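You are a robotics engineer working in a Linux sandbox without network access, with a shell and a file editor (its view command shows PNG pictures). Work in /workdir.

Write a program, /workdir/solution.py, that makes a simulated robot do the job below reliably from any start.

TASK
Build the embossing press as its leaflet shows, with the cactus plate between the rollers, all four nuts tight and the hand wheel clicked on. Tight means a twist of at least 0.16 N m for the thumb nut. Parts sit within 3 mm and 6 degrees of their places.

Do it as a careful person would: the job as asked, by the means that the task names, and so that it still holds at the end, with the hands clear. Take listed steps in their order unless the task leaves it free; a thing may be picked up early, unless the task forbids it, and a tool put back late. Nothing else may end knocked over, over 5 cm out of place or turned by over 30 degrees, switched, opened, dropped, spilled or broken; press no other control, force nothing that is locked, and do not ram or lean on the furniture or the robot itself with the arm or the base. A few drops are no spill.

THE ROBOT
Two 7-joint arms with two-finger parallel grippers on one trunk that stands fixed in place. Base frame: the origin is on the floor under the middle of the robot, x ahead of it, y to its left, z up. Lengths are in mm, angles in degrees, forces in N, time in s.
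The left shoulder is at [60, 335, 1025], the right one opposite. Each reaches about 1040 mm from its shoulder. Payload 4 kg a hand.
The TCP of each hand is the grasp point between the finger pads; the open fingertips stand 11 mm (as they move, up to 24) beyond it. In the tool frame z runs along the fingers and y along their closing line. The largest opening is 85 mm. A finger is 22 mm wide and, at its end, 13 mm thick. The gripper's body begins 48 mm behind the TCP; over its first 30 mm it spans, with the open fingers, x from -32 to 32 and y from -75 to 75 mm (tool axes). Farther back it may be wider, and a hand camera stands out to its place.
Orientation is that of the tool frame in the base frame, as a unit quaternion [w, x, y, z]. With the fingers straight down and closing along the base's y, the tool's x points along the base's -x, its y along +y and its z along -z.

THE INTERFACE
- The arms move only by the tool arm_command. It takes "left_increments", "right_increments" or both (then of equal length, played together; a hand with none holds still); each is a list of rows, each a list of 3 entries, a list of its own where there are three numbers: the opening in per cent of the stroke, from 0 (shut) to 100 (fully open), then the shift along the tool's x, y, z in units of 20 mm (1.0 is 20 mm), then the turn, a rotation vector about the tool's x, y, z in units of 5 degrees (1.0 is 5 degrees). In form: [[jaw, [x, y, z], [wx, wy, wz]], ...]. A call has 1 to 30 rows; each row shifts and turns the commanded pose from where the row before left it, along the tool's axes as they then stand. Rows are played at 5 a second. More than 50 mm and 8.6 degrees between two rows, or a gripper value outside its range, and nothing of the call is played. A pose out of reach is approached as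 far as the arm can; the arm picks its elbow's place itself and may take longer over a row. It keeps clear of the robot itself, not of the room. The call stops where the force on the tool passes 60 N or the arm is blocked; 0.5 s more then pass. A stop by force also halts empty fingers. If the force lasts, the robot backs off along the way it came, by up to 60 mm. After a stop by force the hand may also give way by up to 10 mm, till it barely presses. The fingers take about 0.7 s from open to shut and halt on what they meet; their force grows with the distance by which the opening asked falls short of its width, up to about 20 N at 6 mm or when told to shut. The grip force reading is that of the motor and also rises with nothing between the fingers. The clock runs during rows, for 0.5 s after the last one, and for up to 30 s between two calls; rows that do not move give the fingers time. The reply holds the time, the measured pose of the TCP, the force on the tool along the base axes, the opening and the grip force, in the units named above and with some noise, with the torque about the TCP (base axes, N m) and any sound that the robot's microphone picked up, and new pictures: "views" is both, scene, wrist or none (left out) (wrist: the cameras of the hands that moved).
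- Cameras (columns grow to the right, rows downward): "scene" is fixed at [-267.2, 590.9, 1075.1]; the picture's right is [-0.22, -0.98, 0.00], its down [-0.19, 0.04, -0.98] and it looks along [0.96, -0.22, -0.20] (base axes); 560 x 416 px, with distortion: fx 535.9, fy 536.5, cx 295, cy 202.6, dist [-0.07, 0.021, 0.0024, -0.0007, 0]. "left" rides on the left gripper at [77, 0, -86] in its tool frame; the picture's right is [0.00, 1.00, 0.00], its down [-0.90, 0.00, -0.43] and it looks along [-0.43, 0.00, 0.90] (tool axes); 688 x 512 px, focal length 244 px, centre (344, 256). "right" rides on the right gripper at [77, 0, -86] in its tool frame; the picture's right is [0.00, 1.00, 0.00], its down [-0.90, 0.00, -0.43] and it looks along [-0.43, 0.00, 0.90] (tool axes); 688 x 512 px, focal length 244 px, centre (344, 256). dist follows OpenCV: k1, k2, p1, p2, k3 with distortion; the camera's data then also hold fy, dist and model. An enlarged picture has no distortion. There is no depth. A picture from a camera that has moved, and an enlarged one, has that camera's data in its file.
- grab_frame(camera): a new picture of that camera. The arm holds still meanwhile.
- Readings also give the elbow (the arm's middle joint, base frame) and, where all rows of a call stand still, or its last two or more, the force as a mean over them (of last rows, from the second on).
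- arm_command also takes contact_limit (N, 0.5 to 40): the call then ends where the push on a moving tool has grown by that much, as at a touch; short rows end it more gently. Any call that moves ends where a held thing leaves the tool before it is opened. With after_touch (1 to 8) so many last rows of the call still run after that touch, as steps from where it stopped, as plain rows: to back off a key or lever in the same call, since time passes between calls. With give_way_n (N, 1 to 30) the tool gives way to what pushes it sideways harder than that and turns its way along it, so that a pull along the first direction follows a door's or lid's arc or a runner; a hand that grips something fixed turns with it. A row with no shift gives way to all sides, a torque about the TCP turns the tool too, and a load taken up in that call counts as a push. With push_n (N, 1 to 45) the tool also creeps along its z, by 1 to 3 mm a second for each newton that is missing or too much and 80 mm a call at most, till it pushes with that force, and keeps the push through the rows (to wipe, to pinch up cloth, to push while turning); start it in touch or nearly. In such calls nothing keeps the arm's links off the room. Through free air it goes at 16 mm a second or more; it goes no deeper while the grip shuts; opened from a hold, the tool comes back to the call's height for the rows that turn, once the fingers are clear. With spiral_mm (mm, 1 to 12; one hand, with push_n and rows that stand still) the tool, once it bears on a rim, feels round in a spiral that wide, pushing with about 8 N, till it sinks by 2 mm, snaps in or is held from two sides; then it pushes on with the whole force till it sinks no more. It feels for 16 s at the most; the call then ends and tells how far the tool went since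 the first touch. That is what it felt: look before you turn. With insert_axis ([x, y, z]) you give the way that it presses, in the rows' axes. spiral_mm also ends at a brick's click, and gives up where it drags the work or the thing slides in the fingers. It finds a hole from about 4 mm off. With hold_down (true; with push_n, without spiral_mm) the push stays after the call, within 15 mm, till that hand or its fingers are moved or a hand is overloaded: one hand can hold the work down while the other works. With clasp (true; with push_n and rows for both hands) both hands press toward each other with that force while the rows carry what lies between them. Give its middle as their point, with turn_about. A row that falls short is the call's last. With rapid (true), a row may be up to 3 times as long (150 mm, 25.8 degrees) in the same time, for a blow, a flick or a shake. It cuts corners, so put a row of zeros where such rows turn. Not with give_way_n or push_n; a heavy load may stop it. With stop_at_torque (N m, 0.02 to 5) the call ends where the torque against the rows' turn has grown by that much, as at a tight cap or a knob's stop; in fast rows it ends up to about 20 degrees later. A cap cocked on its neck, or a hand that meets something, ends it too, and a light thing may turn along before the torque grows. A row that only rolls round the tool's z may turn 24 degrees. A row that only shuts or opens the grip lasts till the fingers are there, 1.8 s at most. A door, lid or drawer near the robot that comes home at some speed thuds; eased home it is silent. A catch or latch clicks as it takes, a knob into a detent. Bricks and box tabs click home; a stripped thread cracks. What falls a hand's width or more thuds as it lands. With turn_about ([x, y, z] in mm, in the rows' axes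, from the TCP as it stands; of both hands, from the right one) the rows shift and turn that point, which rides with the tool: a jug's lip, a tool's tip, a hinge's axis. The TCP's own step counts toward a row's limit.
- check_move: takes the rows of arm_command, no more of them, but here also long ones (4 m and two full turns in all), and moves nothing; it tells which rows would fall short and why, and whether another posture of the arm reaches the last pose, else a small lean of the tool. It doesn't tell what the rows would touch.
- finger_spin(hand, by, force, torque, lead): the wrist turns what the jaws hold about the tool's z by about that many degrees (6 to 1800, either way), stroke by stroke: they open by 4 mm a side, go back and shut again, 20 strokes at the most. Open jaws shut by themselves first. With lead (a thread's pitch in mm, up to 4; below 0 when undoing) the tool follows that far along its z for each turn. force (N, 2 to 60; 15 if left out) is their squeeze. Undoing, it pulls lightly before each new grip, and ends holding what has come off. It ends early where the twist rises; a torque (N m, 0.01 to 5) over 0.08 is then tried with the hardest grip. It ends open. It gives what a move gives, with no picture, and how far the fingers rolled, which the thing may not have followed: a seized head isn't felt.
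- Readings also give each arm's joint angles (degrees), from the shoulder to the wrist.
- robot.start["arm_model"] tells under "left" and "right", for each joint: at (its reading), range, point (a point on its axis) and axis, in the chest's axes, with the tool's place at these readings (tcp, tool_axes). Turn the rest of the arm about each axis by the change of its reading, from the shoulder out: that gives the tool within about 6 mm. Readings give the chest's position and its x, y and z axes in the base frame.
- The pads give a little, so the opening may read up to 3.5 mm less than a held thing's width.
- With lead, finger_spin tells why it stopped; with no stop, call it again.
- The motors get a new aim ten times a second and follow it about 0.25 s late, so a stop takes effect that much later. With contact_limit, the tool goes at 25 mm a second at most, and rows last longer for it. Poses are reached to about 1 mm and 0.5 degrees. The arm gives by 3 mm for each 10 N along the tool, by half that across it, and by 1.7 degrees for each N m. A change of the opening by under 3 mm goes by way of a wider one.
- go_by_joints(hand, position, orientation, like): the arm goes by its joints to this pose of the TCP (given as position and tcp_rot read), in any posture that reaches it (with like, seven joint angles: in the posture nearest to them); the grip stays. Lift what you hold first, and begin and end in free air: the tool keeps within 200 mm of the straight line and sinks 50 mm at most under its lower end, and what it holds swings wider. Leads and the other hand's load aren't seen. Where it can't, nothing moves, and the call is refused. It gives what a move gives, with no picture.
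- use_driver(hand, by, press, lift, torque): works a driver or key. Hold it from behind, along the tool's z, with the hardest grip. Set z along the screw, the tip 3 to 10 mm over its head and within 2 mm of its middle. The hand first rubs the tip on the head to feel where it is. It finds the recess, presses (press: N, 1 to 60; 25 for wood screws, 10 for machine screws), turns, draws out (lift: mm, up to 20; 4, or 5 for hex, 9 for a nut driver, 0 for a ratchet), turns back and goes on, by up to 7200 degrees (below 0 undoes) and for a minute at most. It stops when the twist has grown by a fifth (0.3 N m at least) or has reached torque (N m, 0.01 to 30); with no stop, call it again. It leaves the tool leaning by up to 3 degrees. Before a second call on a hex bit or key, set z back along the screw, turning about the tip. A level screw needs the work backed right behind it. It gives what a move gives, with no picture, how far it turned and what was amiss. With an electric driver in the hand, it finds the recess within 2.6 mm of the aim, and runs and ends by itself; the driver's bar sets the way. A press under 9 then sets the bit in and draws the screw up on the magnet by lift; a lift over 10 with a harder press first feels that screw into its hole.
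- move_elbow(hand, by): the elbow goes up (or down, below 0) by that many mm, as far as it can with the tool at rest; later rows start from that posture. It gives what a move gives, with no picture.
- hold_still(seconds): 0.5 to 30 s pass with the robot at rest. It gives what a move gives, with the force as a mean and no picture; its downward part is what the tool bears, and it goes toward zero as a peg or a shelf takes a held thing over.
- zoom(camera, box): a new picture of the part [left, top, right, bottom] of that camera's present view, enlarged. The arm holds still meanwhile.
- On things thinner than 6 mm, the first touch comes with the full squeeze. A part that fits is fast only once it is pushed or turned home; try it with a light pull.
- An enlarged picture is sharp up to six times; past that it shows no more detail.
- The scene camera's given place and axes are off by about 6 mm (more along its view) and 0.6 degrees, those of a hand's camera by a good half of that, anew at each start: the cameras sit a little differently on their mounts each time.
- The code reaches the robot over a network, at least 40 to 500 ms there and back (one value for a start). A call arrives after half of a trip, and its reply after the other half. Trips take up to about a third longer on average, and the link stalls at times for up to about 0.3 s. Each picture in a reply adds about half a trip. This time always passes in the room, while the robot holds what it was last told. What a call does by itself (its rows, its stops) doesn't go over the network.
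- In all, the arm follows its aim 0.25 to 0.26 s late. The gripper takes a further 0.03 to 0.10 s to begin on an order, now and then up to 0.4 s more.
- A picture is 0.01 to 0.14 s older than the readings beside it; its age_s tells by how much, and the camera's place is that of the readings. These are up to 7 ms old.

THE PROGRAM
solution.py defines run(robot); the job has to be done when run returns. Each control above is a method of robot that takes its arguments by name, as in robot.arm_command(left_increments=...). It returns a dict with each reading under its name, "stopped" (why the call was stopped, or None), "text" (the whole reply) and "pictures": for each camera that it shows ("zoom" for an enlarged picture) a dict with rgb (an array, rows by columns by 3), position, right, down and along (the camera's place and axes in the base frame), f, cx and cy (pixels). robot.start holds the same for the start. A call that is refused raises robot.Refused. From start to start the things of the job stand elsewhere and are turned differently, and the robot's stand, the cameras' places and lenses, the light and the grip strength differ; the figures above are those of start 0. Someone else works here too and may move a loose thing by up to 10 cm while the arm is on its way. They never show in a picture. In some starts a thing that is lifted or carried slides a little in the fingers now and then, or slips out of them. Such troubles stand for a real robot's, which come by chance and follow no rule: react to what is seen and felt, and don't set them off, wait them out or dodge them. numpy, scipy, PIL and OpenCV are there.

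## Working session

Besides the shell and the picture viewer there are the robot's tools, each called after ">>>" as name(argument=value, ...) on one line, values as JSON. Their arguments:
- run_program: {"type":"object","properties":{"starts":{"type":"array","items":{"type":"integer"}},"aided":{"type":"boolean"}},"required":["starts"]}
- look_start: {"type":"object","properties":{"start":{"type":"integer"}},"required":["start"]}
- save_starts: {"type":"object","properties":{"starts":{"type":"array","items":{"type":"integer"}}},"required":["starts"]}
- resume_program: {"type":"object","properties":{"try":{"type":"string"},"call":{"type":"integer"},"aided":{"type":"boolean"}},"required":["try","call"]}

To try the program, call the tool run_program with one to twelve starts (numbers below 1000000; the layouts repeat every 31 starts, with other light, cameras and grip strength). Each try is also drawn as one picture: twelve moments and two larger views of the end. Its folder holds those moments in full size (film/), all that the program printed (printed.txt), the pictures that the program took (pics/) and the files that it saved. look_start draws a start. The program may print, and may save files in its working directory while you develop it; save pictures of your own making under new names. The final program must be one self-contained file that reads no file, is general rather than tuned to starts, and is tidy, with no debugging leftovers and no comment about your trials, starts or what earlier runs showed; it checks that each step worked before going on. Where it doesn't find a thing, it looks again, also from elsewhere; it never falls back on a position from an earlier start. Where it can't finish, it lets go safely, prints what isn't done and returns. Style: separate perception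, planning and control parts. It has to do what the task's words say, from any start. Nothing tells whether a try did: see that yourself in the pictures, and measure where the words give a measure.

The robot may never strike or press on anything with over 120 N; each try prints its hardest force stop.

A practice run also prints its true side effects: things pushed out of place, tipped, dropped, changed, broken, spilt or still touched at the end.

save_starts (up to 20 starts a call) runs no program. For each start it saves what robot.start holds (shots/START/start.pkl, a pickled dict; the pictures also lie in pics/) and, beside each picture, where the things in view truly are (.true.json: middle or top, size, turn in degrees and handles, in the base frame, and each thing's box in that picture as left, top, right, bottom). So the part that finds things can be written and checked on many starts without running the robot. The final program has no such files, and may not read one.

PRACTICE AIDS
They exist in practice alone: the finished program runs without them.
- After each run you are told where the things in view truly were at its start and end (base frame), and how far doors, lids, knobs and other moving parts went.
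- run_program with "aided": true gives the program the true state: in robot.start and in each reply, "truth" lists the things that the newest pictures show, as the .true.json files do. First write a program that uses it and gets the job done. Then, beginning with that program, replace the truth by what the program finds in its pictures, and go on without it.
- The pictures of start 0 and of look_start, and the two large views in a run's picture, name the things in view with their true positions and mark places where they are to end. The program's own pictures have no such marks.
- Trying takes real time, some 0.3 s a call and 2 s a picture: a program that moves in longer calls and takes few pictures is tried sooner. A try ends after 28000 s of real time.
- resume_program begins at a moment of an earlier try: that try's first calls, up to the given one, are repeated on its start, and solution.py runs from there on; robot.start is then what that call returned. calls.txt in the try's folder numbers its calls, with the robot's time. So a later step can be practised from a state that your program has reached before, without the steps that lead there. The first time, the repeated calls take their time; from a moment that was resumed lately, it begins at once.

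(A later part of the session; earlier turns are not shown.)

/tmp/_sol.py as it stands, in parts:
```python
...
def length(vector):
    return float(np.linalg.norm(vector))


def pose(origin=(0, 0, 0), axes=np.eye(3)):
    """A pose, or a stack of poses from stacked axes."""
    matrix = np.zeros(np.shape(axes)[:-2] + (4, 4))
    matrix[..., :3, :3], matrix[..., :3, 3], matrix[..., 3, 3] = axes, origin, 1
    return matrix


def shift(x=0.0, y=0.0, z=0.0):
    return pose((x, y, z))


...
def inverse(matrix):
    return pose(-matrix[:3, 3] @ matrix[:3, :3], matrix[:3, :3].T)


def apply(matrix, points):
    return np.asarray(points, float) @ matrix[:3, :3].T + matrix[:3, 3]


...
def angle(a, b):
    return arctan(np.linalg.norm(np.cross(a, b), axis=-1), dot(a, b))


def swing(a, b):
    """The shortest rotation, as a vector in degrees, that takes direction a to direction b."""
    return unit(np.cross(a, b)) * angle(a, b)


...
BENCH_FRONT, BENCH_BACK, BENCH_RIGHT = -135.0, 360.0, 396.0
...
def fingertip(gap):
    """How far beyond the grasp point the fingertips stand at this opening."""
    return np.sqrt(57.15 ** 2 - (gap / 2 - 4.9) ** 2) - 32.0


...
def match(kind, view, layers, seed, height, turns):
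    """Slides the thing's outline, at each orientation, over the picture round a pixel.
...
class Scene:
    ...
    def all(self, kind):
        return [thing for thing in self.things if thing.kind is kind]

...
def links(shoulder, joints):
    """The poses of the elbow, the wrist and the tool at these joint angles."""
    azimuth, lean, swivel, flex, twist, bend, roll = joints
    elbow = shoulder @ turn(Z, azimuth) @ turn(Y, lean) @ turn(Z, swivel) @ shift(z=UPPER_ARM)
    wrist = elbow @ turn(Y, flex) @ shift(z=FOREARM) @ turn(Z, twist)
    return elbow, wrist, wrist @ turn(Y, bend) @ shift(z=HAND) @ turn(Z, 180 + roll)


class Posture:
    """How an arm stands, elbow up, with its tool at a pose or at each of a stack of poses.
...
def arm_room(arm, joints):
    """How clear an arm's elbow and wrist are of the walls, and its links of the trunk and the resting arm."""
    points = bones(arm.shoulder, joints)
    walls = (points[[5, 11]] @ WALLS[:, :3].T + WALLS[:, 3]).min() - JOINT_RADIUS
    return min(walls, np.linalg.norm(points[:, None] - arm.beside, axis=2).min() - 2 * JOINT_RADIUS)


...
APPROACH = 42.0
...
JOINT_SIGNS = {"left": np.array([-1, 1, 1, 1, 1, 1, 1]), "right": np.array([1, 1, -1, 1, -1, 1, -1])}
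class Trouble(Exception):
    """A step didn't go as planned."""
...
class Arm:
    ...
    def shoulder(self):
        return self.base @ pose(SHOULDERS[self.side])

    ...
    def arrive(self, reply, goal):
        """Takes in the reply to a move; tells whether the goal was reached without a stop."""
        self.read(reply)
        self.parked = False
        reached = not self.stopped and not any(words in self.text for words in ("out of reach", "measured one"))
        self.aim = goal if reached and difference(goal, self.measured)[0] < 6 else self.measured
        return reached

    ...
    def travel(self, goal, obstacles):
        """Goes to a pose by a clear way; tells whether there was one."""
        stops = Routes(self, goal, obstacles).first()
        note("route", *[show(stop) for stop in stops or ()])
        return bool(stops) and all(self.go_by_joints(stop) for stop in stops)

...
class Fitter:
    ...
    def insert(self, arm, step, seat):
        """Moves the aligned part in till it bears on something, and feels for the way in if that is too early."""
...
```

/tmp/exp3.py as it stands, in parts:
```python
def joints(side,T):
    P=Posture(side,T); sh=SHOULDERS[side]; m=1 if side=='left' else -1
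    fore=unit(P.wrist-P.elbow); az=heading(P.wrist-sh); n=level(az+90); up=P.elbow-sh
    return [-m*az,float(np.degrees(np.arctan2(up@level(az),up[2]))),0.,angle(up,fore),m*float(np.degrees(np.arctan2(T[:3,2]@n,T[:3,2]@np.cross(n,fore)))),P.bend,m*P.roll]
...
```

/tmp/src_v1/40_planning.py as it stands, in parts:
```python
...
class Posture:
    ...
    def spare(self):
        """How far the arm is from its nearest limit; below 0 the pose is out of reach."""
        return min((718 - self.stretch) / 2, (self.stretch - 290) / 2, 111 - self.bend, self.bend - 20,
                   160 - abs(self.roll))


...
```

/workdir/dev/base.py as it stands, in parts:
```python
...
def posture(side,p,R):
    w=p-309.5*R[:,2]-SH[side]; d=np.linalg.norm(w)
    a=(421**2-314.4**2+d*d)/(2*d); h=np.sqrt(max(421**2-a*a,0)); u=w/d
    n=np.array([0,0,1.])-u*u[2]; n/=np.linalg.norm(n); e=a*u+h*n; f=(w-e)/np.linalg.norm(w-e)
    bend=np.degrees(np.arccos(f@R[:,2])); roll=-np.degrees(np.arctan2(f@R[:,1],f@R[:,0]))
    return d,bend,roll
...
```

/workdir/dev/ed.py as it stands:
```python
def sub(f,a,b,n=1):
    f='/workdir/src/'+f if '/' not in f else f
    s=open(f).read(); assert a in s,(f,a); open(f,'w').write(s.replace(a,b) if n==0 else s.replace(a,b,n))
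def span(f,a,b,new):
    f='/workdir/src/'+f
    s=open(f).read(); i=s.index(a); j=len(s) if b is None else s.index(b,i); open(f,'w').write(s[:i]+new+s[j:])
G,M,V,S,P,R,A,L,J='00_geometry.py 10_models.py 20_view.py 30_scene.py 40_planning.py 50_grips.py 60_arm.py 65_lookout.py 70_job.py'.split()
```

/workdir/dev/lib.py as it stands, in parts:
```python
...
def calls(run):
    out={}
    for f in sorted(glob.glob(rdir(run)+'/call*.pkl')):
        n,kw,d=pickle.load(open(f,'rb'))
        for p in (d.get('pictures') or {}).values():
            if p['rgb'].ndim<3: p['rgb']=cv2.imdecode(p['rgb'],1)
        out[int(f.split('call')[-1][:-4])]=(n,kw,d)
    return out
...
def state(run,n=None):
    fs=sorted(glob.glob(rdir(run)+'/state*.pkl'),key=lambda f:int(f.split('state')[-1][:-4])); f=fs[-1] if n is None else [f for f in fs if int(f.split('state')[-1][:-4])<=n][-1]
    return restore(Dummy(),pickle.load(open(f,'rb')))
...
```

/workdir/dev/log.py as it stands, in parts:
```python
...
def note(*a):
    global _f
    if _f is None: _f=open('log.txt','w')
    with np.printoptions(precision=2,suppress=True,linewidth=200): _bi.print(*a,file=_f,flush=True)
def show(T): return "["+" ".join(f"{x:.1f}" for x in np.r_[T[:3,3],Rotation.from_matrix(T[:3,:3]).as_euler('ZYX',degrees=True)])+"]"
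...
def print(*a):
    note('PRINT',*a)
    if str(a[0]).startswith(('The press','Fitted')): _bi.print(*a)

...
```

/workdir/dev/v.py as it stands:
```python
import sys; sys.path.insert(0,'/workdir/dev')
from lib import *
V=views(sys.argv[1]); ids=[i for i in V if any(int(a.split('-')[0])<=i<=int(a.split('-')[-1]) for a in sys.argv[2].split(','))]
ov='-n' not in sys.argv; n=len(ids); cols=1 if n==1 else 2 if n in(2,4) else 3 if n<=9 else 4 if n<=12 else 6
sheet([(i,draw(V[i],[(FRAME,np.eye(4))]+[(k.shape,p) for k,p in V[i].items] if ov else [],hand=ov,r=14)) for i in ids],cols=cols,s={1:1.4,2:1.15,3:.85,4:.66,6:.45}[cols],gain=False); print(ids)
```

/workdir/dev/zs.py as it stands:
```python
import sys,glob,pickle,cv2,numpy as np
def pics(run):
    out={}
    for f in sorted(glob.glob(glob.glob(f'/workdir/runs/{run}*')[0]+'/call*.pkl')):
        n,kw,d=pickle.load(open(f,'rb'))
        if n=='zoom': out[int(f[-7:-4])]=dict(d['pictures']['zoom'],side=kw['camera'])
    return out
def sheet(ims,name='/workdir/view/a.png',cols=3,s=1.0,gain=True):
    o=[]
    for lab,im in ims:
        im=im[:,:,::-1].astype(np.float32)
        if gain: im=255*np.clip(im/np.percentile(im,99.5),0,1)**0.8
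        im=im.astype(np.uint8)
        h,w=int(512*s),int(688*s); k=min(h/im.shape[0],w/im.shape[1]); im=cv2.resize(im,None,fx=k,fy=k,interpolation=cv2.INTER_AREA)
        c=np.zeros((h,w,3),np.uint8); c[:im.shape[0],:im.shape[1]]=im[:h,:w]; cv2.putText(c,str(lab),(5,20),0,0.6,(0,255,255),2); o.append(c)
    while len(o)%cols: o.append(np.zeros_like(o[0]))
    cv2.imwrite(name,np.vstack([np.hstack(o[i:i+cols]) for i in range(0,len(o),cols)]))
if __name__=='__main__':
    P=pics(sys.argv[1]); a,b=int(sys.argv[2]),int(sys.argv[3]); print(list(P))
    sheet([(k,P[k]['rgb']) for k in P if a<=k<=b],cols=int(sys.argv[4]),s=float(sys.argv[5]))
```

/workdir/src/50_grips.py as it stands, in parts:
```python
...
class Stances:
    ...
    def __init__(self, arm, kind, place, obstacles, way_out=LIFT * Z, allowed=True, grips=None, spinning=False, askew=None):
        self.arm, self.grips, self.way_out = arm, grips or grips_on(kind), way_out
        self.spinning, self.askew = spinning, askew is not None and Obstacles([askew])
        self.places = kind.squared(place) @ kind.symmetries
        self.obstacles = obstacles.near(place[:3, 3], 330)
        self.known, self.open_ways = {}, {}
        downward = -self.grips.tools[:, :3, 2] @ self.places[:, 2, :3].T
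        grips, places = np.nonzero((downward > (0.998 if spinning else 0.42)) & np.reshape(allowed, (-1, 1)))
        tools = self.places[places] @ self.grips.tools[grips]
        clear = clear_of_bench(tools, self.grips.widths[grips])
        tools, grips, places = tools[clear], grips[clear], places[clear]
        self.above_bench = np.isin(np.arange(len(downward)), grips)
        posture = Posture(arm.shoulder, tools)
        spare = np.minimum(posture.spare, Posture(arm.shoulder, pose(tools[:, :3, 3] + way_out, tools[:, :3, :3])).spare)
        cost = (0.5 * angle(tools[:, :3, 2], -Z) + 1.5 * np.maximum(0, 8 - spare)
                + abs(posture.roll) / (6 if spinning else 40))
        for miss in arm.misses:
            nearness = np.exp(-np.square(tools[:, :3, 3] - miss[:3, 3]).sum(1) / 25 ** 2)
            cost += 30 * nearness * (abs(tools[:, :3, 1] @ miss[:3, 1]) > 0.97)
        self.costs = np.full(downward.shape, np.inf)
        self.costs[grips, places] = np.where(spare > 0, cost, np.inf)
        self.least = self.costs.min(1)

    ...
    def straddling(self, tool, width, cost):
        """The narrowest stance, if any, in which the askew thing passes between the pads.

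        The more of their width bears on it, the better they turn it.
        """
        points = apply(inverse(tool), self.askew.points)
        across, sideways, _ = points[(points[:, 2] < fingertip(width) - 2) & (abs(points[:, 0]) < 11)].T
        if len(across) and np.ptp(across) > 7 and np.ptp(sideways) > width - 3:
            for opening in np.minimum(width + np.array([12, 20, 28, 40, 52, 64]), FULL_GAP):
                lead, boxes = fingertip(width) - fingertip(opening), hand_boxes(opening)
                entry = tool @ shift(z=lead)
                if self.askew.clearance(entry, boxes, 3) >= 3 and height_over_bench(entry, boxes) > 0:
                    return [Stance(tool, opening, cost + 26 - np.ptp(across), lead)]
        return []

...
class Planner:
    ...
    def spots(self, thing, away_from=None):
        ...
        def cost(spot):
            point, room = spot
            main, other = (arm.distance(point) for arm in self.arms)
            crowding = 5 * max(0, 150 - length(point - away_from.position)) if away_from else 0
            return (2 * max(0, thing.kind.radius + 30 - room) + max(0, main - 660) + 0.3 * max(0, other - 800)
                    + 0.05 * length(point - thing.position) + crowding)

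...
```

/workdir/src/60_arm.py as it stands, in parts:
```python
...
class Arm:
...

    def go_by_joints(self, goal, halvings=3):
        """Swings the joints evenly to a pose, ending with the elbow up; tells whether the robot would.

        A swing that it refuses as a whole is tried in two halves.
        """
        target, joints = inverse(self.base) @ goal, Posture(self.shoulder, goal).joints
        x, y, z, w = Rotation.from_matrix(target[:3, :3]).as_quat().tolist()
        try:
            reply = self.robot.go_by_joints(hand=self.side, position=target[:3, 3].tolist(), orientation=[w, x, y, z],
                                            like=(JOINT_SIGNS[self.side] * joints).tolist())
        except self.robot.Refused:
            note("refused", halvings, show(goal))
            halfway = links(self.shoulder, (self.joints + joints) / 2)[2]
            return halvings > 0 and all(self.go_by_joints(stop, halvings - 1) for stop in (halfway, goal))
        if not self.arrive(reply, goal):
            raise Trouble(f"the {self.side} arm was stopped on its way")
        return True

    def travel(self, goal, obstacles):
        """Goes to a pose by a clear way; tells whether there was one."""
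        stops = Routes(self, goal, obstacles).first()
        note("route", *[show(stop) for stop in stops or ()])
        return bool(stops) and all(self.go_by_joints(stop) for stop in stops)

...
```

```bash
cd /workdir && export OMP_NUM_THREADS=1 OPENBLAS_NUM_THREADS=1 && sed -i "s/t=re.sub(r'( \\\\| )?stops so far.\*?\\\\d N','',t).strip()/t=re.sub(r'( \\\\| )?(stops so far.*?\\\\d N|hardest press of.*?\\\\d N|stops so far: \\\\d+)','',t).strip(' |')/" dev/s.py && grep -n "stops so far" dev/s.py; grep -n -m3 -B6 "hardest press" runs/027_start145/log.txt | cut -c1-330; grep -l "hardest press" runs/02[3-7]*/log.txt; grep "^#25[0-6] \|^#24[0-6]" runs/027_start145/log.txt | cut -c1-200; python3 dev/v.py 027_start145 200,201,212,214,244,249,260,261
```

```text
11:        t=re.sub(r'( \| )?(stops so far.*?\d N|hardest press of.*?\d N|stops so far: \d+)','',t).strip(' |')
152-#29 arm_command {'left_increments': 9, 'contact_limit': 6} t=96.0 r1.1 c45 [569.7, 268.4, 766.8] F[-0.6, 0.3, -0.6] T[0.05, -0.01, 0.0] gap 31.8 j7 30.5 j6 51.6 
153-#30 arm_command {'left_increments': 2} t=97.4 r1.2 c45 [569.6, 268.3, 766.7] F[0.0, 0.3, -0.9] T[0.02, 0.01, -0.02] gap 15.7 j7 30.5 j6 51.6 
154-#31 arm_command {'left_increments': 2} t=98.5 r1.1 c45 [569.6, 268.3, 766.7] F[-0.3, -0.2, 0.5] T[-0.01, -0.02, 0.03] gap 15.7 j7 30.5 j6 51.6 
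155-#32 arm_command {'left_increments': 5} t=100.2 r1.1 c45 [569.6, 267.9, 798.2] F[0.1, -0.1, -0.4] T[-0.03, -0.01, 0.03] gap 15.7 j7 30.9 j6 55.3 
156-route [113.8 -91.3 106.9 0.3 7.9 -179.7] [326.1 -86.0 106.9 173.1 3.0 113.8] [326.1 -86.0 59.5 173.1 3.0 113.8]
157-#33 go_by_joints {'hand': 'left'} t=101.8 r1.2 c45 [571.3, 267.7, 848.1] F[-0.2, -0.2, -0.7] T[-0.02, 0.02, -0.03] gap 15.7 j7 31.5 j6 61.8 
158:#34 go_by_joints {'hand': 'left'} t=108.7 r4.4 c45 [679.3, 240.2, 835.4] F[-0.1, 0.3, -0.2] T[-0.03, 0.01, 0.0] gap 15.7 j7 137.5 j6 79.2 the left forearm leant on something, up to 51 N | hardest press of base, trunk or arm so far: 47 N | stops so far: 1 | stopped (left hand): the arm was blocked (forearm on something outsid
159-PRINT dev the left arm was stopped on its way
160-route [120.0 -40.0 145.6 150.0 7.5 180.0] [326.5 -64.6 60.6 150.0 7.5 180.0]
161-refused 3 [120.0 -40.0 145.6 150.0 7.5 180.0]
162:#35 go_by_joints {'hand': 'left'} t=117.2 r5.0 c47 [614.5, 294.7, 830.8] F[0.5, 0.0, 0.0] T[-0.06, 0.04, -0.03] gap 15.7 j7 21.3 j6 68.0 hardest press of base, trunk or arm so far: 47 N | stops so far: 1
163-refused 2 [120.0 -40.0 145.6 150.0 7.5 180.0]
164:#36 go_by_joints {'hand': 'left'} t=121.1 r2.9 c47 [604.8, 299.7, 849.8] F[-0.2, 0.2, 0.0] T[-0.02, 0.0, 0.0] gap 15.7 j7 -38.2 j6 62.9 hardest press of base, trunk or arm so far: 47 N | stops so far: 1
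runs/027_start145/log.txt
#240 zoom {} t=None r1.1 c140  
#241 go_by_joints {'hand': 'left'} t=560.2 r1.9 c141 [343.1, 569.8, 834.0] F[-1.0, -0.4, -0.8] T[0.01, 0.02, -0.02] gap 85.2 j7 102.6 j6 38.0 hardest press of base, trunk or arm so far: 47 N | stops s
#242 go_by_joints {'hand': 'left'} t=566.7 r3.5 c141 [834.5, 271.7, 833.5] F[-0.3, 0.4, 0.2] T[0.0, 0.01, -0.04] gap 85.2 j7 -7.1 j6 55.0 hardest press of base, trunk or arm so far: 47 N | stops so fa
#243 go_by_joints {'hand': 'left'} t=567.7 r0.7 c141 [833.2, 271.4, 808.1] F[-1.3, -0.2, -0.1] T[-0.02, 0.0, -0.04] gap 85.2 j7 -6.8 j6 52.2 hardest press of base, trunk or arm so far: 47 N | stops so
#244 zoom {} t=None r1.0 c141  
#245 go_by_joints {'hand': 'left'} t=570.5 r1.3 c141 [797.3, 381.8, 813.5] F[-0.3, 0.0, -0.1] T[0.02, 0.05, 0.01] gap 85.2 j7 -38.1 j6 69.3 hardest press of base, trunk or arm so far: 47 N | stops so 
#246 zoom {} t=None r1.0 c141  
#250 arm_command {'left_increments': 3} t=584.4 r0.7 c150 [868.0, 340.9, 815.2] F[0.1, 0.2, 0.2] T[-0.02, 0.0, -0.02] gap 39.8 j7 -44.6 j6 44.4 hardest press of base, trunk or arm so far: 47 N | stops
#251 arm_command {'left_increments': 9, 'contact_limit': 6} t=586.8 r1.3 c150 [884.1, 348.7, 783.2] F[0.2, 0.2, 0.1] T[0.02, -0.01, -0.02] gap 39.8 j7 -43.3 j6 44.9 hardest press of base, trunk or arm
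#252 arm_command {'left_increments': 2} t=588.1 r0.9 c150 [882.6, 349.8, 782.5] F[-0.2, 0.0, 0.4] T[0.0, -0.03, -0.01] gap 34.2 j7 -43.8 j6 44.5 hardest press of base, trunk or arm so far: 47 N | stop
#253 arm_command {'left_increments': 2} t=589.3 r0.8 c150 [882.5, 349.6, 782.7] F[0.0, -0.4, -0.4] T[0.03, 0.0, -0.02] gap 33.7 j7 -43.4 j6 44.9 hardest press of base, trunk or arm so far: 47 N | stop
#254 arm_command {'left_increments': 2} t=590.3 r1.0 c150 [883.1, 347.9, 784.1] F[0.1, 0.6, -0.6] T[0.0, -0.04, -0.02] gap 33.7 j7 -43.4 j6 45.0 hardest press of base, trunk or arm so far: 47 N | stop
#255 arm_command {'left_increments': 2} t=591.4 r0.8 c150 [882.9, 347.9, 783.7] F[0.6, -0.4, 0.5] T[-0.03, -0.03, -0.03] gap 33.7 j7 -43.4 j6 45.0 hardest press of base, trunk or arm so far: 47 N | st
#256 arm_command {'left_increments': 2} t=592.6 r0.8 c150 [883.8, 347.7, 784.6] F[-0.4, 0.2, 0.5] T[0.03, 0.01, 0.01] gap 39.4 j7 -43.8 j6 44.7 hardest press of base, trunk or arm so far: 47 N | stops
[201, 212, 214, 244, 249, 260]
```

View /workdir/view/a.png

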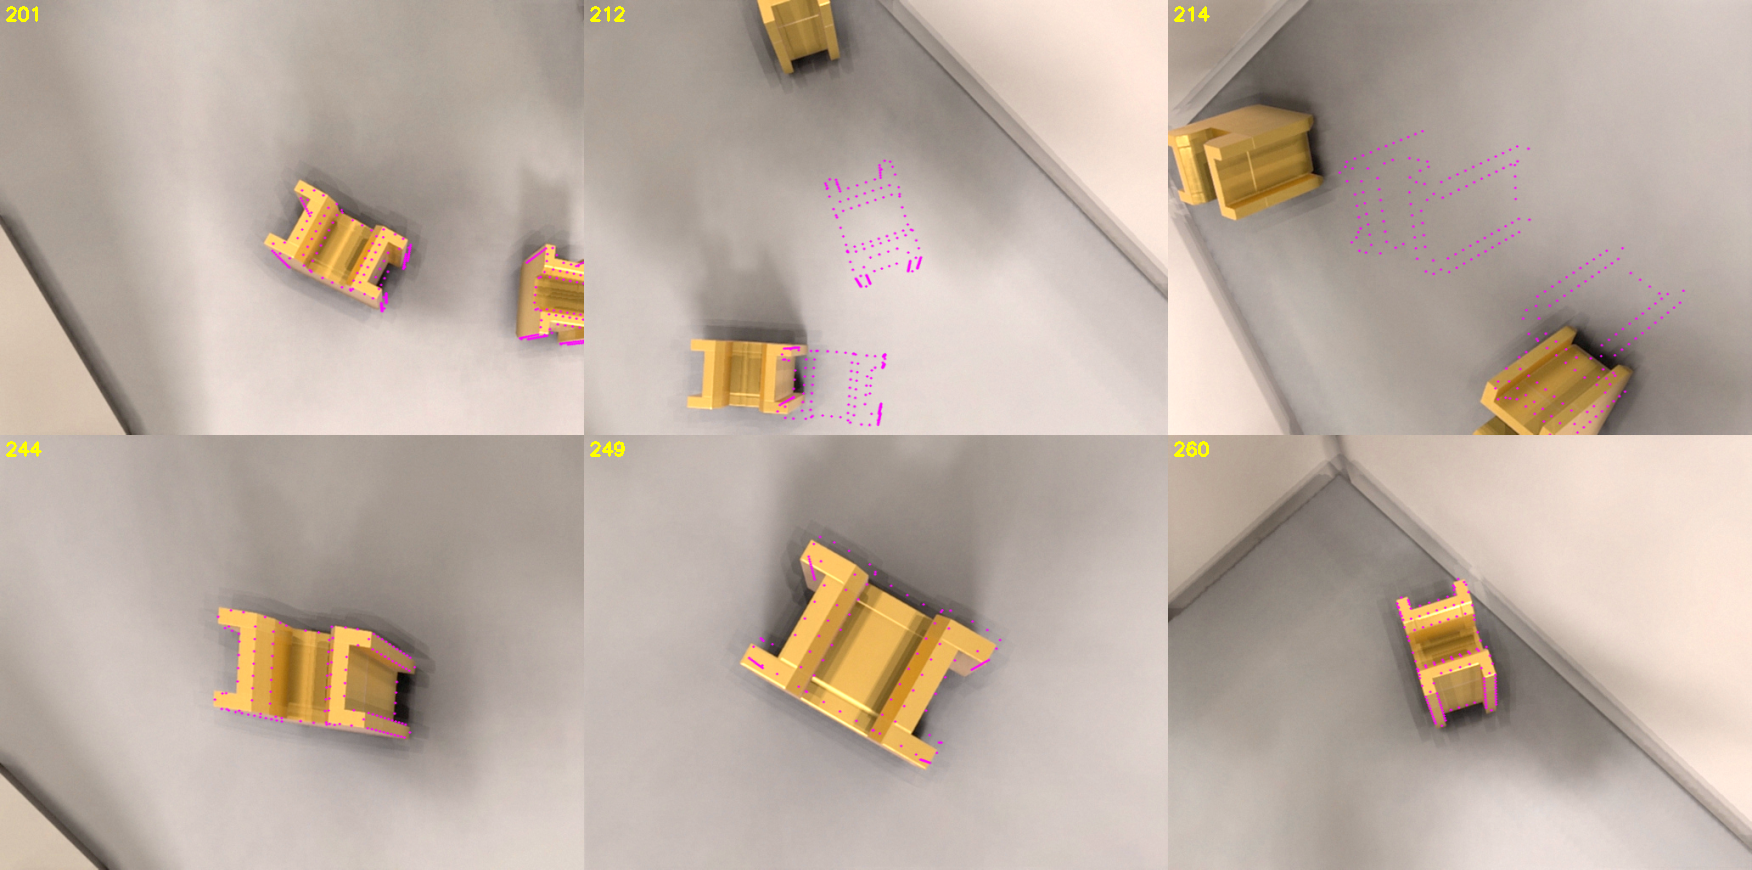

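```bash
cd /workdir && export OMP_NUM_THREADS=1 OPENBLAS_NUM_THREADS=1 && grep "^#34 " runs/027_start145/log.txt; cat > /tmp/a2.py <<'E'
import sys; sys.path.insert(0,'/workdir/dev')
from lib import *
b=state('027_start145',190); C=calls('027_start145'); a=b.arms[0]
for n in (33,34):
    d=C[n][2]; j=JOINT_SIGNS['left']*d['left_joint angles']; print(j, [l[:3,3].round() for l in links(a.shoulder,j)], arm_room(a,j), apply(a.base,d['left_elbow']))
print(a.shoulder[:3,3], apply(a.base,[0,0,740]))
goal=pose((326.1,-86,106.9),Rotation.from_euler('ZYX',[173.1,3,113.8],degrees=True).as_matrix()); j1=Posture(a.shoulder,goal).joints
j0=JOINT_SIGNS['left']*C[33][2]['left_joint angles']
for s in np.linspace(0,1,6): j=j0+s*(j1-j0); print(j.round(),[l[:3,3].round() for l in links(a.shoulder,j)],arm_room(a,j))
E
python3 /tmp/a2.py
```

```text
#34 go_by_joints {'hand': 'left'} t=108.7 r4.4 c45 [679.3, 240.2, 835.4] F[-0.1, 0.3, -0.2] T[-0.03, 0.01, 0.0] gap 15.7 j7 137.5 j6 79.2 the left forearm leant on something, up to 51 N | hardest press of base, trunk or arm so far: 47 N | stops so far: 1 | stopped (left hand): the arm was blocked (forearm on something outside); the commanded pose is now the measured one
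[-8.7 43.1 -1.6 81.4  6.6 61.8 31.5] [array([ -61., -236.,  592.]), array([152., -88., 414.]), array([110., -86., 108.])] 178.23620236924395 [ -59.72 -234.9   594.6 ]
[-28.4  64.   -4.4  61.5  54.9  79.2 137.5] [array([  70., -297.,  470.]), array([ 321., -242.,  288.]), array([207., -28.,  95.])] 9.09014476297358 [  70.46 -297.64  468.7 ]
[-291.41 -407.88  285.  ] [ -94.73 -685.62    0.  ]
[-9. 43. -2. 81.  7. 62. 32.] [array([ -61., -236.,  592.]), array([152., -88., 414.]), array([110., -86., 108.])] 178.23620236924395
[-15.  47.  -1.  80.  22.  62.  51.] [array([ -25., -252.,  571.]), array([ 194., -133.,  379.]), array([110., -68.,  88.])] 135.9867538143821
[-22.  51.  -1.  79.  37.  63.  71.] [array([   9., -276.,  548.]), array([ 229., -185.,  343.]), array([133., -49.,  83.])] 100.53136987794733
[-28.  55.  -1.  79.  52.  63.  91.] [array([  39., -306.,  524.]), array([ 257., -242.,  307.]), array([179., -39.,  87.])] 72.93436868381605
[-35.  59.  -0.  78.  68.  64. 111.] [array([  65., -341.,  499.]), array([ 276., -303.,  269.]), array([246., -48.,  96.])] 54.03339952522282
[-41.  64.   0.  77.  83.  64. 131.] [array([  84., -381.,  473.]), array([ 286., -366.,  232.]), array([326., -86., 107.])] 44.40962761507535
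```

```bash
cd /workdir && export OMP_NUM_THREADS=1 OPENBLAS_NUM_THREADS=1 && grep -c "leant on\|was blocked" runs/*/log.txt | grep -v ":0"; cat > /tmp/a3.py <<'E'
import sys,re,glob; sys.path.insert(0,'/workdir/dev')
from lib import *
rows=[]
for d in sorted(glob.glob('/workdir/runs/02[67]_*')):
    last={}
    fs=sorted(glob.glob(d+'/call*.pkl'),key=lambda f:int(f.split('call')[-1][:-4])); tl=0
    log={int(m[1]):m for l in open(d+'/log.txt') if (m:=re.match(r'#(\d+) (\w+) .* r([\d.]+) c(\d+)',l))}
    for f in fs:
        n,kw,r=pickle.load(open(f,'rb'))
        if 'left_joint angles' not in r: continue
        k=int(f.split('call')[-1][:-4])
        if n=='go_by_joints' and k-1 in log and log[k-1][2]=='go_by_joints' and log[k-1][4]==log[k][4]:
            s=kw['hand']; dj=abs(np.array(r[s+'_joint angles'])-last[s+'_joint angles']); rows.append((dj.max(),r['t']-last['t'],dj[:6].max(),length(np.array(r[s+'_position'])-last[s+'_position']),abs(np.array(r[s+'_joint angles'])-kw['like']).max()))
        last=r
R=np.array(rows); print(len(R))
for lo in range(0,300,25):
    m=(R[:,0]>=lo)&(R[:,0]<lo+25)
    if m.any(): print(lo,m.sum(),np.percentile(R[m,1],[5,50,95,100]).round(1),np.percentile(R[m,4],[50,95,100]).round(1))
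E
python3 /tmp/a3.py
```

```text
runs/007_start2/log.txt:8
runs/012_start28/log.txt:4
runs/027_start145/log.txt:1
1251
0 638 [0.9 1.3 2.1 2.9] [1.2 2.4 3.9]
25 240 [2.1 2.7 3.3 3.7] [ 1.2  2.7 57.3]
50 178 [3.2 3.8 4.6 5.3] [1.5 2.6 7.4]
75 77 [4.5 5.2 6.6 8.8] [ 1.5  3.5 11.9]
100 44 [6.  6.5 7.4 8.4] [ 1.3  3.2 28.1]
125 33 [7.2 7.7 8.6 9.3] [1.6 2.8 4. ]
150 17 [ 8.5  9.  10.9 12.6] [1.8 3.9 7.6]
175 11 [ 9.7 10.2 12.2 13.6] [1.6 1.8 1.9]
200 10 [11.2 11.8 12.3 12.5] [2.  3.7 3.8]
225 2 [12.5 12.6 12.6 12.6] [1.7 2.1 2.2]
250 1 [14.3 14.3 14.3 14.3] [0.7 0.7 0.7]
```

```bash
cd /workdir && export OMP_NUM_THREADS=1 OPENBLAS_NUM_THREADS=1 && for r in 155 148 157; do echo == $r; grep -B9 -m1 "finds no clear way" runs/027_start$r/log.txt | cut -c1-220; done
```

```text
== 155
STAGING bearing block left [0.0 18.6 10.7 -90.0 -60.0 180.0] [133.4 -63.1 28.1 28.9 30.1 180.0] [164.3 -88.1 26.7 120.0 -60.0 -180.0] 44 78.028620150119
route [151.8 -52.9 64.4 28.9 30.1 180.0]
refused 3 [151.8 -52.9 64.4 28.9 30.1 180.0]
#535 go_by_joints {'hand': 'left'} t=1170.8 r1.9 c321 [623.8, 163.6, 794.3] F[-0.2, 0.6, 0.7] T[-0.02, -0.01, 0.03] gap 85.3 j7 -4.3 j6 81.0 
refused 2 [151.8 -52.9 64.4 28.9 30.1 180.0]
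#536 go_by_joints {'hand': 'left'} t=1172.8 r0.9 c321 [638.4, 181.0, 796.9] F[0.2, -1.2, -0.2] T[-0.01, 0.02, 0.01] gap 85.3 j7 -0.8 j6 101.9 
refused 1 [151.8 -52.9 64.4 28.9 30.1 180.0]
#537 go_by_joints {'hand': 'left'} t=1174.2 r0.8 c321 [635.0, 192.9, 798.9] F[0.5, -0.5, -1.0] T[-0.01, 0.0, -0.03] gap 85.3 j7 1.1 j6 111.6 
refused 0 [151.8 -52.9 64.4 28.9 30.1 180.0]
PRINT upper front block: the left arm finds no clear way
== 148
route [225.7 -177.0 79.2 20.5 -2.2 -173.4] [245.3 -122.6 54.2 89.8 -52.5 -179.7]
#122 go_by_joints {'hand': 'left'} t=276.8 r2.3 c69 [516.1, 128.6, 820.0] F[-0.4, 0.7, -0.8] T[0.01, 0.0, 0.0] gap 84.9 j7 -11.2 j6 43.1 
refused 3 [245.3 -122.6 54.2 89.8 -52.5 -179.7]
#123 go_by_joints {'hand': 'left'} t=281.4 r2.5 c69 [517.3, 177.0, 787.3] F[-0.3, -1.0, -0.2] T[0.01, 0.0, 0.0] gap 84.9 j7 -77.4 j6 48.9 
refused 2 [245.3 -122.6 54.2 89.8 -52.5 -179.7]
#124 go_by_joints {'hand': 'left'} t=284.3 r1.6 c69 [540.4, 180.4, 788.7] F[0.1, 0.4, -0.6] T[0.02, -0.04, -0.04] gap 84.9 j7 -111.8 j6 52.1 
refused 1 [245.3 -122.6 54.2 89.8 -52.5 -179.7]
#125 go_by_joints {'hand': 'left'} t=286.4 r1.0 c69 [554.9, 172.9, 791.9] F[0.4, 0.2, -0.9] T[0.0, 0.03, -0.02] gap 84.9 j7 -128.9 j6 53.7 
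refused 0 [245.3 -122.6 54.2 89.8 -52.5 -179.7]
PRINT upper back block: the left arm finds no clear way
== 157
route [50.9 -95.8 148.7 74.5 -14.3 174.3] [181.5 18.7 63.7 69.0 30.0 -179.9]
#354 go_by_joints {'hand': 'right'} t=780.9 r3.1 c201 [539.4, -150.6, 889.2] F[-1.1, -0.5, 0.1] T[0.03, 0.0, 0.01] gap 85.2 j7 -58.4 j6 47.3 
refused 3 [181.5 18.7 63.7 69.0 30.0 -179.9]
#355 go_by_joints {'hand': 'right'} t=783.8 r1.9 c201 [647.7, -205.5, 844.1] F[-0.4, 0.8, 0.3] T[-0.02, 0.01, -0.03] gap 85.2 j7 -41.5 j6 83.9 
refused 2 [181.5 18.7 63.7 69.0 30.0 -179.9]
#356 go_by_joints {'hand': 'right'} t=785.7 r1.3 c201 [663.7, -240.7, 822.0] F[0.7, 0.2, -0.6] T[0.03, 0.01, -0.01] gap 85.2 j7 -32.9 j6 102.8 
refused 1 [181.5 18.7 63.7 69.0 30.0 -179.9]
#357 go_by_joints {'hand': 'right'} t=787.1 r0.8 c201 [661.8, -263.8, 811.7] F[0.0, 0.3, -0.2] T[0.01, 0.04, 0.03] gap 85.2 j7 -28.5 j6 112.7 
refused 0 [181.5 18.7 63.7 69.0 30.0 -179.9]
PRINT lower front block: the right arm finds no clear way
```

```bash
cd /workdir && export OMP_NUM_THREADS=1 OPENBLAS_NUM_THREADS=1 && cat > /tmp/a4.py <<'E'
import sys; sys.path.insert(0,'/workdir/dev')
from lib import *
P=lambda *v:pose(v[:3],Rotation.from_euler('ZYX',v[3:],degrees=True).as_matrix())
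for r,n,gs in (('027_start155',535,[(151.8,-52.9,64.4,28.9,30.1,180),(133.4,-63.1,28.1,28.9,30.1,180)]),('027_start148',122,[(245.3,-122.6,54.2,89.8,-52.5,-179.7)]),('027_start157',354,[(181.5,18.7,63.7,69,30,-179.9)])):
    b=state(r,n); a=b.arms[0]; C=calls(r)
    for g in gs: p=Posture(a.shoulder,P(*g)); print(r,p.joints.round(),p.spare.round(1))
    for k in range(n,n+4):
        if C[k][0]=='go_by_joints': print('   ',JOINT_SIGNS[a.side]*C[k][2][a.side+'_joint angles'],np.round(JOINT_SIGNS[a.side]*C[k][1]['like']))
print([(j['range']) for j in C[0][2]['arm_model']['left']['joints']] if 'joints' in C[0][2]['arm_model']['left'] else C[0][2]['arm_model']['left'])
E
python3 /tmp/a4.py; grep -B4 -m1 "finds no clear way" runs/027_start149/log.txt | cut -c1-220;  grep -B14 -m1 "finds no clear way" runs/027_start148/log.txt | head -5| cut -c1-220
```

```text
027_start155 [-14.  86.   0.   0.   1. 124.   2.] -12.7
027_start155 [-14.  78.   0.  27.   1. 106.   2.] 4.9
    [-19.1  62.7  -1.   50.7   6.9  81.   -4.3] [-20.  63.   0.  50.   6.  81.  -5.]
    [-15.9  74.2  -1.3  26.2   4.7 101.9  -0.8] [-17.  75.   0.  25.   4. 102.  -1.]
    [-14.3  79.5  -1.6  15.    3.8 111.6   1.1] [-15.  80.   0.  13.   2. 113.   1.]
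    [-2.9 54.2 -1.2 64.9  2.  67.6 50. ] [-4. 54.  0. 65.  1. 68. 50.]
027_start148 [ -47.   55.    0.   98.   70.   58. -148.] 15.3
    [-26.9  39.2  -1.4  96.2  11.   43.1 -11.2] [-29.  40.   0.  96.  10.  44. -11.]
    [-38.3  47.    2.4  97.6  38.3  48.9 -77.4] [-37.  47.   0.  97.  40.  50. -79.]
    [ -42.8   50.9    2.5   98.3   53.5   52.1 -111.8] [ -42.   51.    0.   98.   55.   54. -113.]
    [ -45.    52.9    2.6   98.6   61.    53.7 -128.9] [ -44.   53.    0.   98.   62.   56. -130.]
027_start157 [ -0.  86.   0.   0.  12. 121.  25.] -10.4
    [ 28.5  32.2   0.5  95.7 -19.6  47.3  58.4] [ 30.  33.   0.  95. -19.  48.  58.]
    [13.4 59.   0.9 48.5 -4.4 83.9 41.5] [14. 59.  0. 48. -4. 84. 41.]
    [  5.8  72.8   1.7  24.    2.7 102.8  32.9] [  7.  73.   0.  24.   4. 103.  33.]
    [  2.1  80.2   3.5  10.8   4.9 112.7  28.5] [  3.  80.   0.  12.   8. 112.  29.]
{'at': [22.5, 38.52, -21.63, 50.34, 13.29, 93.07, 141.0], 'range': [[-175.0, 175.0], [-126.0, 126.0], [-175.0, 175.0], [2.0, 145.0], [-175.0, 175.0], [-117.0, 117.0], [-175.0, 175.0]], 'point': [[60.0, 330.0, -128.4], [62.1, 335.0, 0.0], [185.5, 290.7, 164.6], [302.6, 235.8, 330.7], [460.4, 100.1, 343.3], [542.5, 33.3, 349.0], [542.4, 33.2, 181.5]], 'axis': [[0.0, 0.0, -1.0], [0.3826, 0.9239, 0.0], [0.5754, -0.2383, 0.7824], [0.6221, 0.7485, -0.2295], [0.776, -0.6285, 0.0536], [0.6294, 0.7771, 0.0001], [0.0001, 0.0, -1.0]], 'slides': [False, False, False, False, False, False, False], 'tcp': [542.4, 33.2, 39.5], 'tool_axes': [[-1.0, 0.0, -0.0001], [0.0, 1.0, 0.0], [0.0001, 0.0, -1.0]]}
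refused 2 [194.0 -76.2 58.6 0.0 0.0 -114.0]
refused 1 [192.2 -72.6 71.1 -0.1 0.1 -114.0]
#55 go_by_joints {'hand': 'left'} t=184.2 r1.0 c45 [567.7, 226.5, 817.2] F[0.2, 0.2, 0.4] T[-0.01, 0.0, 0.03] gap 15.8 j7 -75.0 j6 65.6 
refused 0 [192.2 -72.6 71.1 -0.1 0.1 -114.0]
PRINT dev the left arm finds no clear way
#120 go_by_joints {'hand': 'left'} t=271.8 r0.9 c65 [516.5, 127.1, 807.4] F[-0.6, -0.1, -0.2] T[-0.02, 0.02, 0.0] gap 84.9 j7 -11.5 j6 41.4 
#121 zoom {} t=None r1.1 c65  
   review bearing block [245.2 -70.3 14.1 -178.1 89.8 -88.2] 0.89 0.92 [0.84 0.78]
inspected [245.2 -70.3 14.1 -178.1 89.8 -88.2] 0.9177417092375459
TRANSFER left [-14.6 0.0 19.0 180.0 37.5 180.0] [245.2 -89.3 28.7 89.8 -52.5 -179.7] [14.6 40.0 77.0 -0.0 37.5 180.0] [ 0.  0. 30.] 35 35 54.36031726326787
```

```bash
cd /workdir && python3 - <<'E'
import sys; sys.path.insert(0,'dev')
from ed import *
sub(R,"""        spare = np.minimum(posture.spare, Posture(arm.shoulder, pose(tools[:, :3, 3] + way_out, tools[:, :3, :3])).spare)
""","""        spare = np.min([posture.spare, Posture(arm.shoulder, pose(way_out) @ tools).spare,
                        Posture(arm.shoulder, tools @ shift(z=-APPROACH)).spare + 2], 0)
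""")
sub(R,"""        The more of their width bears on it, the better they turn it.
        \"\"\"
        points = apply(inverse(tool), self.askew.points)
        across, sideways, _ = points[(points[:, 2] < fingertip(width) - 2) & (abs(points[:, 0]) < 11)].T
        if len(across) and np.ptp(across) > 7 and np.ptp(sideways) > width - 3:
""","""        The more of their width bears on it, the better they turn it. Between opposite corners it would jam.
        \"\"\"
        points = apply(inverse(tool), self.askew.points)
        points = points[(points[:, 2] < fingertip(width) - 2) & (abs(points[:, 0]) < 11)]
        across, sideways, _ = points.T
        if len(points) and np.ptp(across) > 7 and np.ptp(sideways) > width - 3:
            corners = points[sideways > sideways.max() - 0.5].mean(0) - points[sideways < sideways.min() + 0.5].mean(0)
            if corners[1] > width + 2 and angle(corners, Y) < 12:
                return []
""")
sub(R,"""            return (2 * max(0, thing.kind.radius + 30 - room) + max(0, main - 660) + 0.3 * max(0, other - 800)
                    + 0.05 * length(point - thing.position) + crowding)""","""            return (2 * max(0, thing.kind.radius + 30 - room) + max(0, main - 660) + 0.3 * max(0, other - 800)
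                    + max(0, BENCH_FRONT + 110 - point[1]) + 0.05 * length(point - thing.position) + crowding)""")
span(A,"    def go_by_joints(self","    def travel(","""    def swing(self, goal, joints):
        \"\"\"Goes by the joints to a pose, in the posture nearest to these angles; tells whether the robot would.\"\"\"
        target = inverse(self.base) @ goal
        x, y, z, w = Rotation.from_matrix(target[:3, :3]).as_quat().tolist()
        try:
            reply = self.robot.go_by_joints(hand=self.side, position=target[:3, 3].tolist(), orientation=[w, x, y, z],
                                            like=(JOINT_SIGNS[self.side] * joints).tolist())
        except self.robot.Refused:
            note("refused", show(goal), _sys.exc_info()[1])
            return False
        if not self.arrive(reply, goal):
            raise Trouble(f"the {self.side} arm was stopped on its way")
        return True

    def go_by_joints(self, goal, halvings=3):
        \"\"\"Swings the joints evenly to a pose, ending with the elbow up; tells whether the robot would.

        A wide swing, or one that it refuses as a whole, is made in two halves.
        \"\"\"
        joints = Posture(self.shoulder, goal).joints
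        if abs(joints - self.joints)[:6].max() < 60 and self.swing(goal, joints):
            return True
        halfway = links(self.shoulder, (self.joints + joints) / 2)[2]
        return halvings > 0 and all(self.go_by_joints(stop, halvings - 1) for stop in (halfway, goal))

""")
E
python3 dev/s.py 027_start143 'left feed|cactus' 60 | cut -c1-180; cat src/20_view.py | sed -n 95,215p
```

```text
356 STEP left feed table 356
360 inspected [293.4 -66.4 3.1 -29.7 -0.1 179.9] 0.96
360 TRANSFER left [0 0 -18.7 0 0 0] [293.4 -66.4 21.8 150.3 0.1 -179.9] [-58 0 64.7 0 0 180] [ 0.  0. 30.] 70 70 6.99
362 hover [292.8 -67.5 3.5 -30.2 -0.6 -180] 0.95 129 (1.33, 0.66)
368 in hand [0.3 -1.4 -0.4 0.5 0 -0.2] 0.95 105
371 DEVDROP feed table [75.6 15.7 122.3 58.3 -0.3 179.7]
372 PRINT left feed table: dev drop: left the hand
372 STEP left feed table 372
381 SEAT lower back block [-0.1 0.2 -0.1 -0.7 0.6 -0.8] 0.88 41
381 SEAT lower back block [0.7 1.5 0.8 -1.8 2.3 0] 0.65 14
381 SEAT lower back block [-0.3 0.6 0.1 0.1 0.3 -0.7] 0.73 10
381 SEAT lower front block [-0.1 -0.3 -0.1 0.3 -0.7 0] 0.52 9
381 SEAT lower front block [0.8 0 0.1 -1.5 -0.3 -0] 0.85 25
381 SEAT lower front block [0.7 0.1 0 -0.9 0.2 0.3] 0.80 18
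381 SEAT steel roller [0 0.6 0.2 -0.5 0 0.4] 0.91 49
381 SEAT steel roller [0.1 1 1 0.4 0 2] 0.75 59
381 SEAT steel roller [-0.5 -0.2 0.3 0.4 0 -0.9] 0.81 50
381 SEAT upper back block [0 -0.5 -0.2 -0.6 0.4 0] 0.94 97
381 SEAT upper back block [0 -1 1.7 -0.5 0 -0] 0.88 85
381 SEAT upper back block [-0.4 -0.1 0.3 0.2 0.2 -0.6] 0.89 73
381 SEAT upper front block [-0.4 -0.2 0.5 -0.8 0.1 0.4] 0.92 84
381 SEAT upper front block [-0.3 -0.6 1 -0.2 -0.1 -0.1] 0.88 98
381 SEAT upper front block [-1.5 -0.5 0.1 -0.4 0.7 -0.3] 0.91 84
381 SEAT right feed table [-1.8 1.3 -0.8 1.1 -2.8 -4.3] 0.46 117
381 SEAT right feed table [-1.1 -0.6 -0.6 0.6 0.9 -3.4] 0.42 91
381 SEAT right feed table [-1.2 1.2 0.1 0.6 -2.5 -2.4] 0.34 126
381 DOUBT right feed table
410 inspected [155.3 15.7 3.1 -85.3 -0.1 -0.1] 0.94
410 STAGING feed table left [0 0 -11.1 -90 0 0] [155.3 15.7 14.2 4.7 0.1 179.9] [203 -42 14.1 30 0 180] 85.4 21.50
412 hover [155.8 17.4 3.5 -85.3 -0.1 -0.3] 0.92 138 (1.86, 0.21)
418 in hand [-1.4 -0.7 -0.4 0.1 0 -0.1] 0.82 116
419 DEVDROP feed table [189.1 -21.5 33.3 -68.3 0 179.9]
420 PRINT left feed table: dev drop: left the hand
420 STEP left feed table 420
428 SEAT lower back block [0 0 0 0 0 0] 0 0
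428 SEAT lower back block [1 0.2 0 0.9 -1 -1] 0.85 39
428 SEAT lower back block [0 0.7 0.1 -0.1 -0.1 -0.2] 0.39 2
428 SEAT lower front block [-0.4 -0.1 0 -0.2 -0.1 0] 0.40 2
428 SEAT lower front block [0.6 -1.4 0.5 2.6 0.6 -1] 0.76 13
428 SEAT lower front block [0.1 0.4 0 0.8 0.8 0.8] 0.88 24
428 SEAT steel roller [0.2 1.4 0.4 -0.1 0 -2.4] 0.79 74
428 SEAT steel roller [0.1 0.7 0.5 -0.1 0 0.6] 0.91 48
428 SEAT steel roller [0.2 0.3 0.8 0.3 0 0] 0.80 58
428 SEAT upper back block [0.5 -0.4 0.7 -0.1 0.1 -0.3] 0.92 57
428 SEAT upper back block [0.4 -0.2 0.8 -0.1 0.1 0.5] 0.91 87
428 SEAT upper back block [0.2 -0.5 1.4 0.9 0.4 0.6] 0.85 92
428 SEAT upper front block [-0.1 -0.5 0.1 0.1 0.9 -0.6] 0.91 56
428 SEAT upper front block [0.2 -0.4 0.4 0.6 -0.6 0.6] 0.89 88
428 SEAT upper front block [0 -0.1 0.5 0.5 0.4 0.4] 0.89 88
428 SEAT right feed table [-1 0.8 1.5 -1.6 0.9 -0.9] 0.43 124
428 SEAT right feed table [0.5 1.8 0.2 -1 2.4 -2.1] 0.31 93
428 SEAT right feed table [-0.5 -2.6 0.8 3.7 1.8 -2] 0.47 118
428 DOUBT right feed table
436 inspected [128.2 -7.9 9.3 -9.1 8.4 -0.9] 0.88
459 STEP left feed table 459
463 inspected [203.6 -5.6 3.3 -95.5 0.3 0.2] 0.86
463 TRANSFER left [0 0 -18.7 0 0 0] [203.5 -5.7 22 84.5 -0.3 179.8] [-58 0 64.7 0 0 180] [ 0.  0. 30.] 70 70 5.27
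465 hover [203.4 -5.7 3.1 -95.2 -0.1 0.1] 0.92 129 (0.32, 0.53)
471 in hand [0.6 -1.4 -0.8 1.1 -0.2 -0.2] 0.89 105
474 DEVDROP feed table [78 21.2 121.2 44.8 0.2 179.6]
    offset in mm of the edge found there and its clarity, which is 0 where there is none.
    """
    points, tangents = shape.edges(apply(inverse(place), view.eye))
    points, tangents = apply(place, points), tangents @ place[:3, :3].T
    across = np.cross(tangents, unit(points - view.eye))
    keep = np.linalg.norm(across, axis=1) > 0.25
    if keep.any():
        keep &= view.sample(view.clear, points) > 0.99
    for other, other_place in blockers:
        local = inverse(other_place)
        keep &= ~other.hides(apply(local, points), apply(local, view.eye), margin=0.3)
    points, tangents, across = points[keep], tangents[keep], unit(across[keep])
    if not len(points):
        return points, across, *np.zeros((2, 0, len(SEARCH)))

    pixel = max(view.pixel_size(place[:3, 3]), 0.12)
    step = max(reach, 4 * pixel) * (SEARCH[1] - SEARCH[0])
    span = max(1, round(1.2 * pixel / step))
    steps = np.arange(-21 - span, 22 + span) * step
    sideways = np.array([-1, 0, 1]) * min(2 * pixel, shape.spacing / 3)
    grid = (points[:, None, None] + steps[None, :, None, None] * across[:, None, None]
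            + sideways[None, None, :, None] * tangents[:, None, None])
    profile = view.sample(view.log, grid, np.nan).mean(2)
    contrast = np.nan_to_num(np.linalg.norm(profile[:, 2 * span:] - profile[:, :-2 * span], axis=2))
    before, top, after = contrast[:, :-2], contrast[:, 1:-1], contrast[:, 2:]
    offsets = steps[span + 1:-span - 1] + step * np.clip((before - after) / (2 * (before - 2 * top + after) - 1e-9), -1, 1)
    strength = np.maximum(top - 0.04, 0) * ((top > before) & (top >= after))
    return points, across, offsets, strength / (strength + 0.2)


@dataclass
class Fit:
    place: np.ndarray
    support: float
    count: int
    mount: np.ndarray


READING_SLACK = np.array([0.6, 0.6, 0.6, 0.08, 0.08, 0.08])
MOUNT_SLACK = np.array([3.0, 3.0, 4.0, 0.7, 0.7, 0.7])
FREE = (30, 30, 30, 30, 30, 30)
LEVEL = (30, 30, 0.2, 0.2, 0.2, 30)
ON_BENCH = (30, 30, 0.001, 0.001, 0.001, 30)


def nudge(state):
    return pose(state[:3], rotation(state[3:]))


def likelihoods(offsets, clarity, expected, width):
    return clarity * np.exp(-0.5 * ((offsets - expected[:, None]) / width[:, None]) ** 2)


def vote(rows, offsets, clarity, slack, reach, noise):
    """The shift of the shape, within reach and slack, that brings most of its edges onto the picture's."""
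    width = np.maximum(reach / 8, noise)
    stations = np.linspace(-reach, reach, 17)
    table = np.array([likelihoods(offsets, clarity, np.full(len(rows), s), width).max(1) for s in stations])
    trials = np.array(list(itertools.product(*[stations[2:-2] if s > reach / 2 else [0.0] for s in slack[:3]])))
    expected = np.round(trials @ rows[:, :3].T * 8 / reach).astype(int) + 8
    votes = table[np.clip(expected, 0, 16), np.arange(len(rows))].sum(1)
    return trials[(votes * (1 - 0.05 * np.linalg.norm(trials, axis=1) / reach)).argmax()]


def fit(shape, guess, views, reaches, slack=FREE, axes=np.eye(3), blockers=(), calibrate=False):
    """Moves the shape from the guess till its edges lie on those of the pictures.

    The slack tells how far, in mm and degrees along the given axes, the guess may be off. With
    several views each camera's pose may give within the noise of its reading; with calibrate, the
    seat of the camera on its mount is found too. The support is the share of edges that were found.
    """
    def jacobian(points, across, origin, frame):
        return np.hstack([across @ frame, np.radians(np.cross(points - origin, across) @ frame)])

    def placed():
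        return pose(guess[:3, 3] + axes @ state[0, :3], rotation(axes @ state[0, 3:]) @ guess[:3, :3])

    slacks = np.array([slack, MOUNT_SLACK if calibrate else [1e-3] * 6]
                      + [READING_SLACK if len(views) > 1 else [1e-3] * 6] * len(views), float)
    stiffness, state = slacks.ravel() ** -2, np.zeros(slacks.shape)
    support, count = 0.0, 0
    for stage, reach in enumerate(reaches):
        place, terms = placed(), []
        for k, view in enumerate(views):
            recorded = view.pose
            view.pose = recorded @ nudge(state[1] + state[2 + k])
            points, across, offsets, clarity = edge_candidates(view, shape, place, reach, blockers)
            rows = np.zeros((len(points), *state.shape))
            rows[:, 0] = jacobian(points, across, place[:3, 3], axes)
            rows[:, 1] = rows[:, 2 + k] = -jacobian(points, across, view.eye, view.pose[:3, :3])
            noise = np.full(len(points), max(0.35, 0.8 * view.pixel_size(place[:3, 3])))
            terms.append((rows.reshape(len(points), state.size), offsets, clarity, noise))
            view.pose = recorded
        rows, offsets, clarity, noise = (np.concatenate(column) for column in zip(*terms))
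        step, count = np.zeros(state.size), len(rows)
        if stage == 0 and reach > 2 and count:
            step[:3] = vote(rows, offsets, clarity, slack, reach, noise)
        for share in (0.35, 0.3, 0.25, 0.2, 0.15, 0.12):
            width = np.maximum(share * reach, noise)
            shares = likelihoods(offsets, clarity ** 2, rows @ step, width)
            total = shares.sum(1) + 1e-9
            weights = total / (total + 0.05) / width ** 2
            step = np.linalg.solve(rows.T @ (rows * weights[:, None]) + np.diag(stiffness),
                                   rows.T @ (weights * (shares * offsets).sum(1) / total) - stiffness * state.ravel())
        state += step.reshape(state.shape)
        found = likelihoods(offsets, np.minimum(3 * clarity, 1), rows @ step, 1.3 * noise)
        support = found.max(1, initial=0).sum() / (count + 3)
    return Fit(placed(), float(support), count, nudge(state[1]))


def teal_pixels(view):
    red, green, blue = np.moveaxis(view.log, 2, 0)
    return ((green - red > 0.22) & (blue - red > 0.15) & (green - blue > -0.15)).astype(np.float32)


def find_frame(views, base):
    """The rough pose of the press's frame, with its front toward the robot's base, or None."""
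    cell = 5.0
    xs, ys = np.meshgrid(np.arange(100, 1150, cell), np.arange(-900, 900, cell), indexing="ij")
    layers = []
    for height in (8, 35):
```

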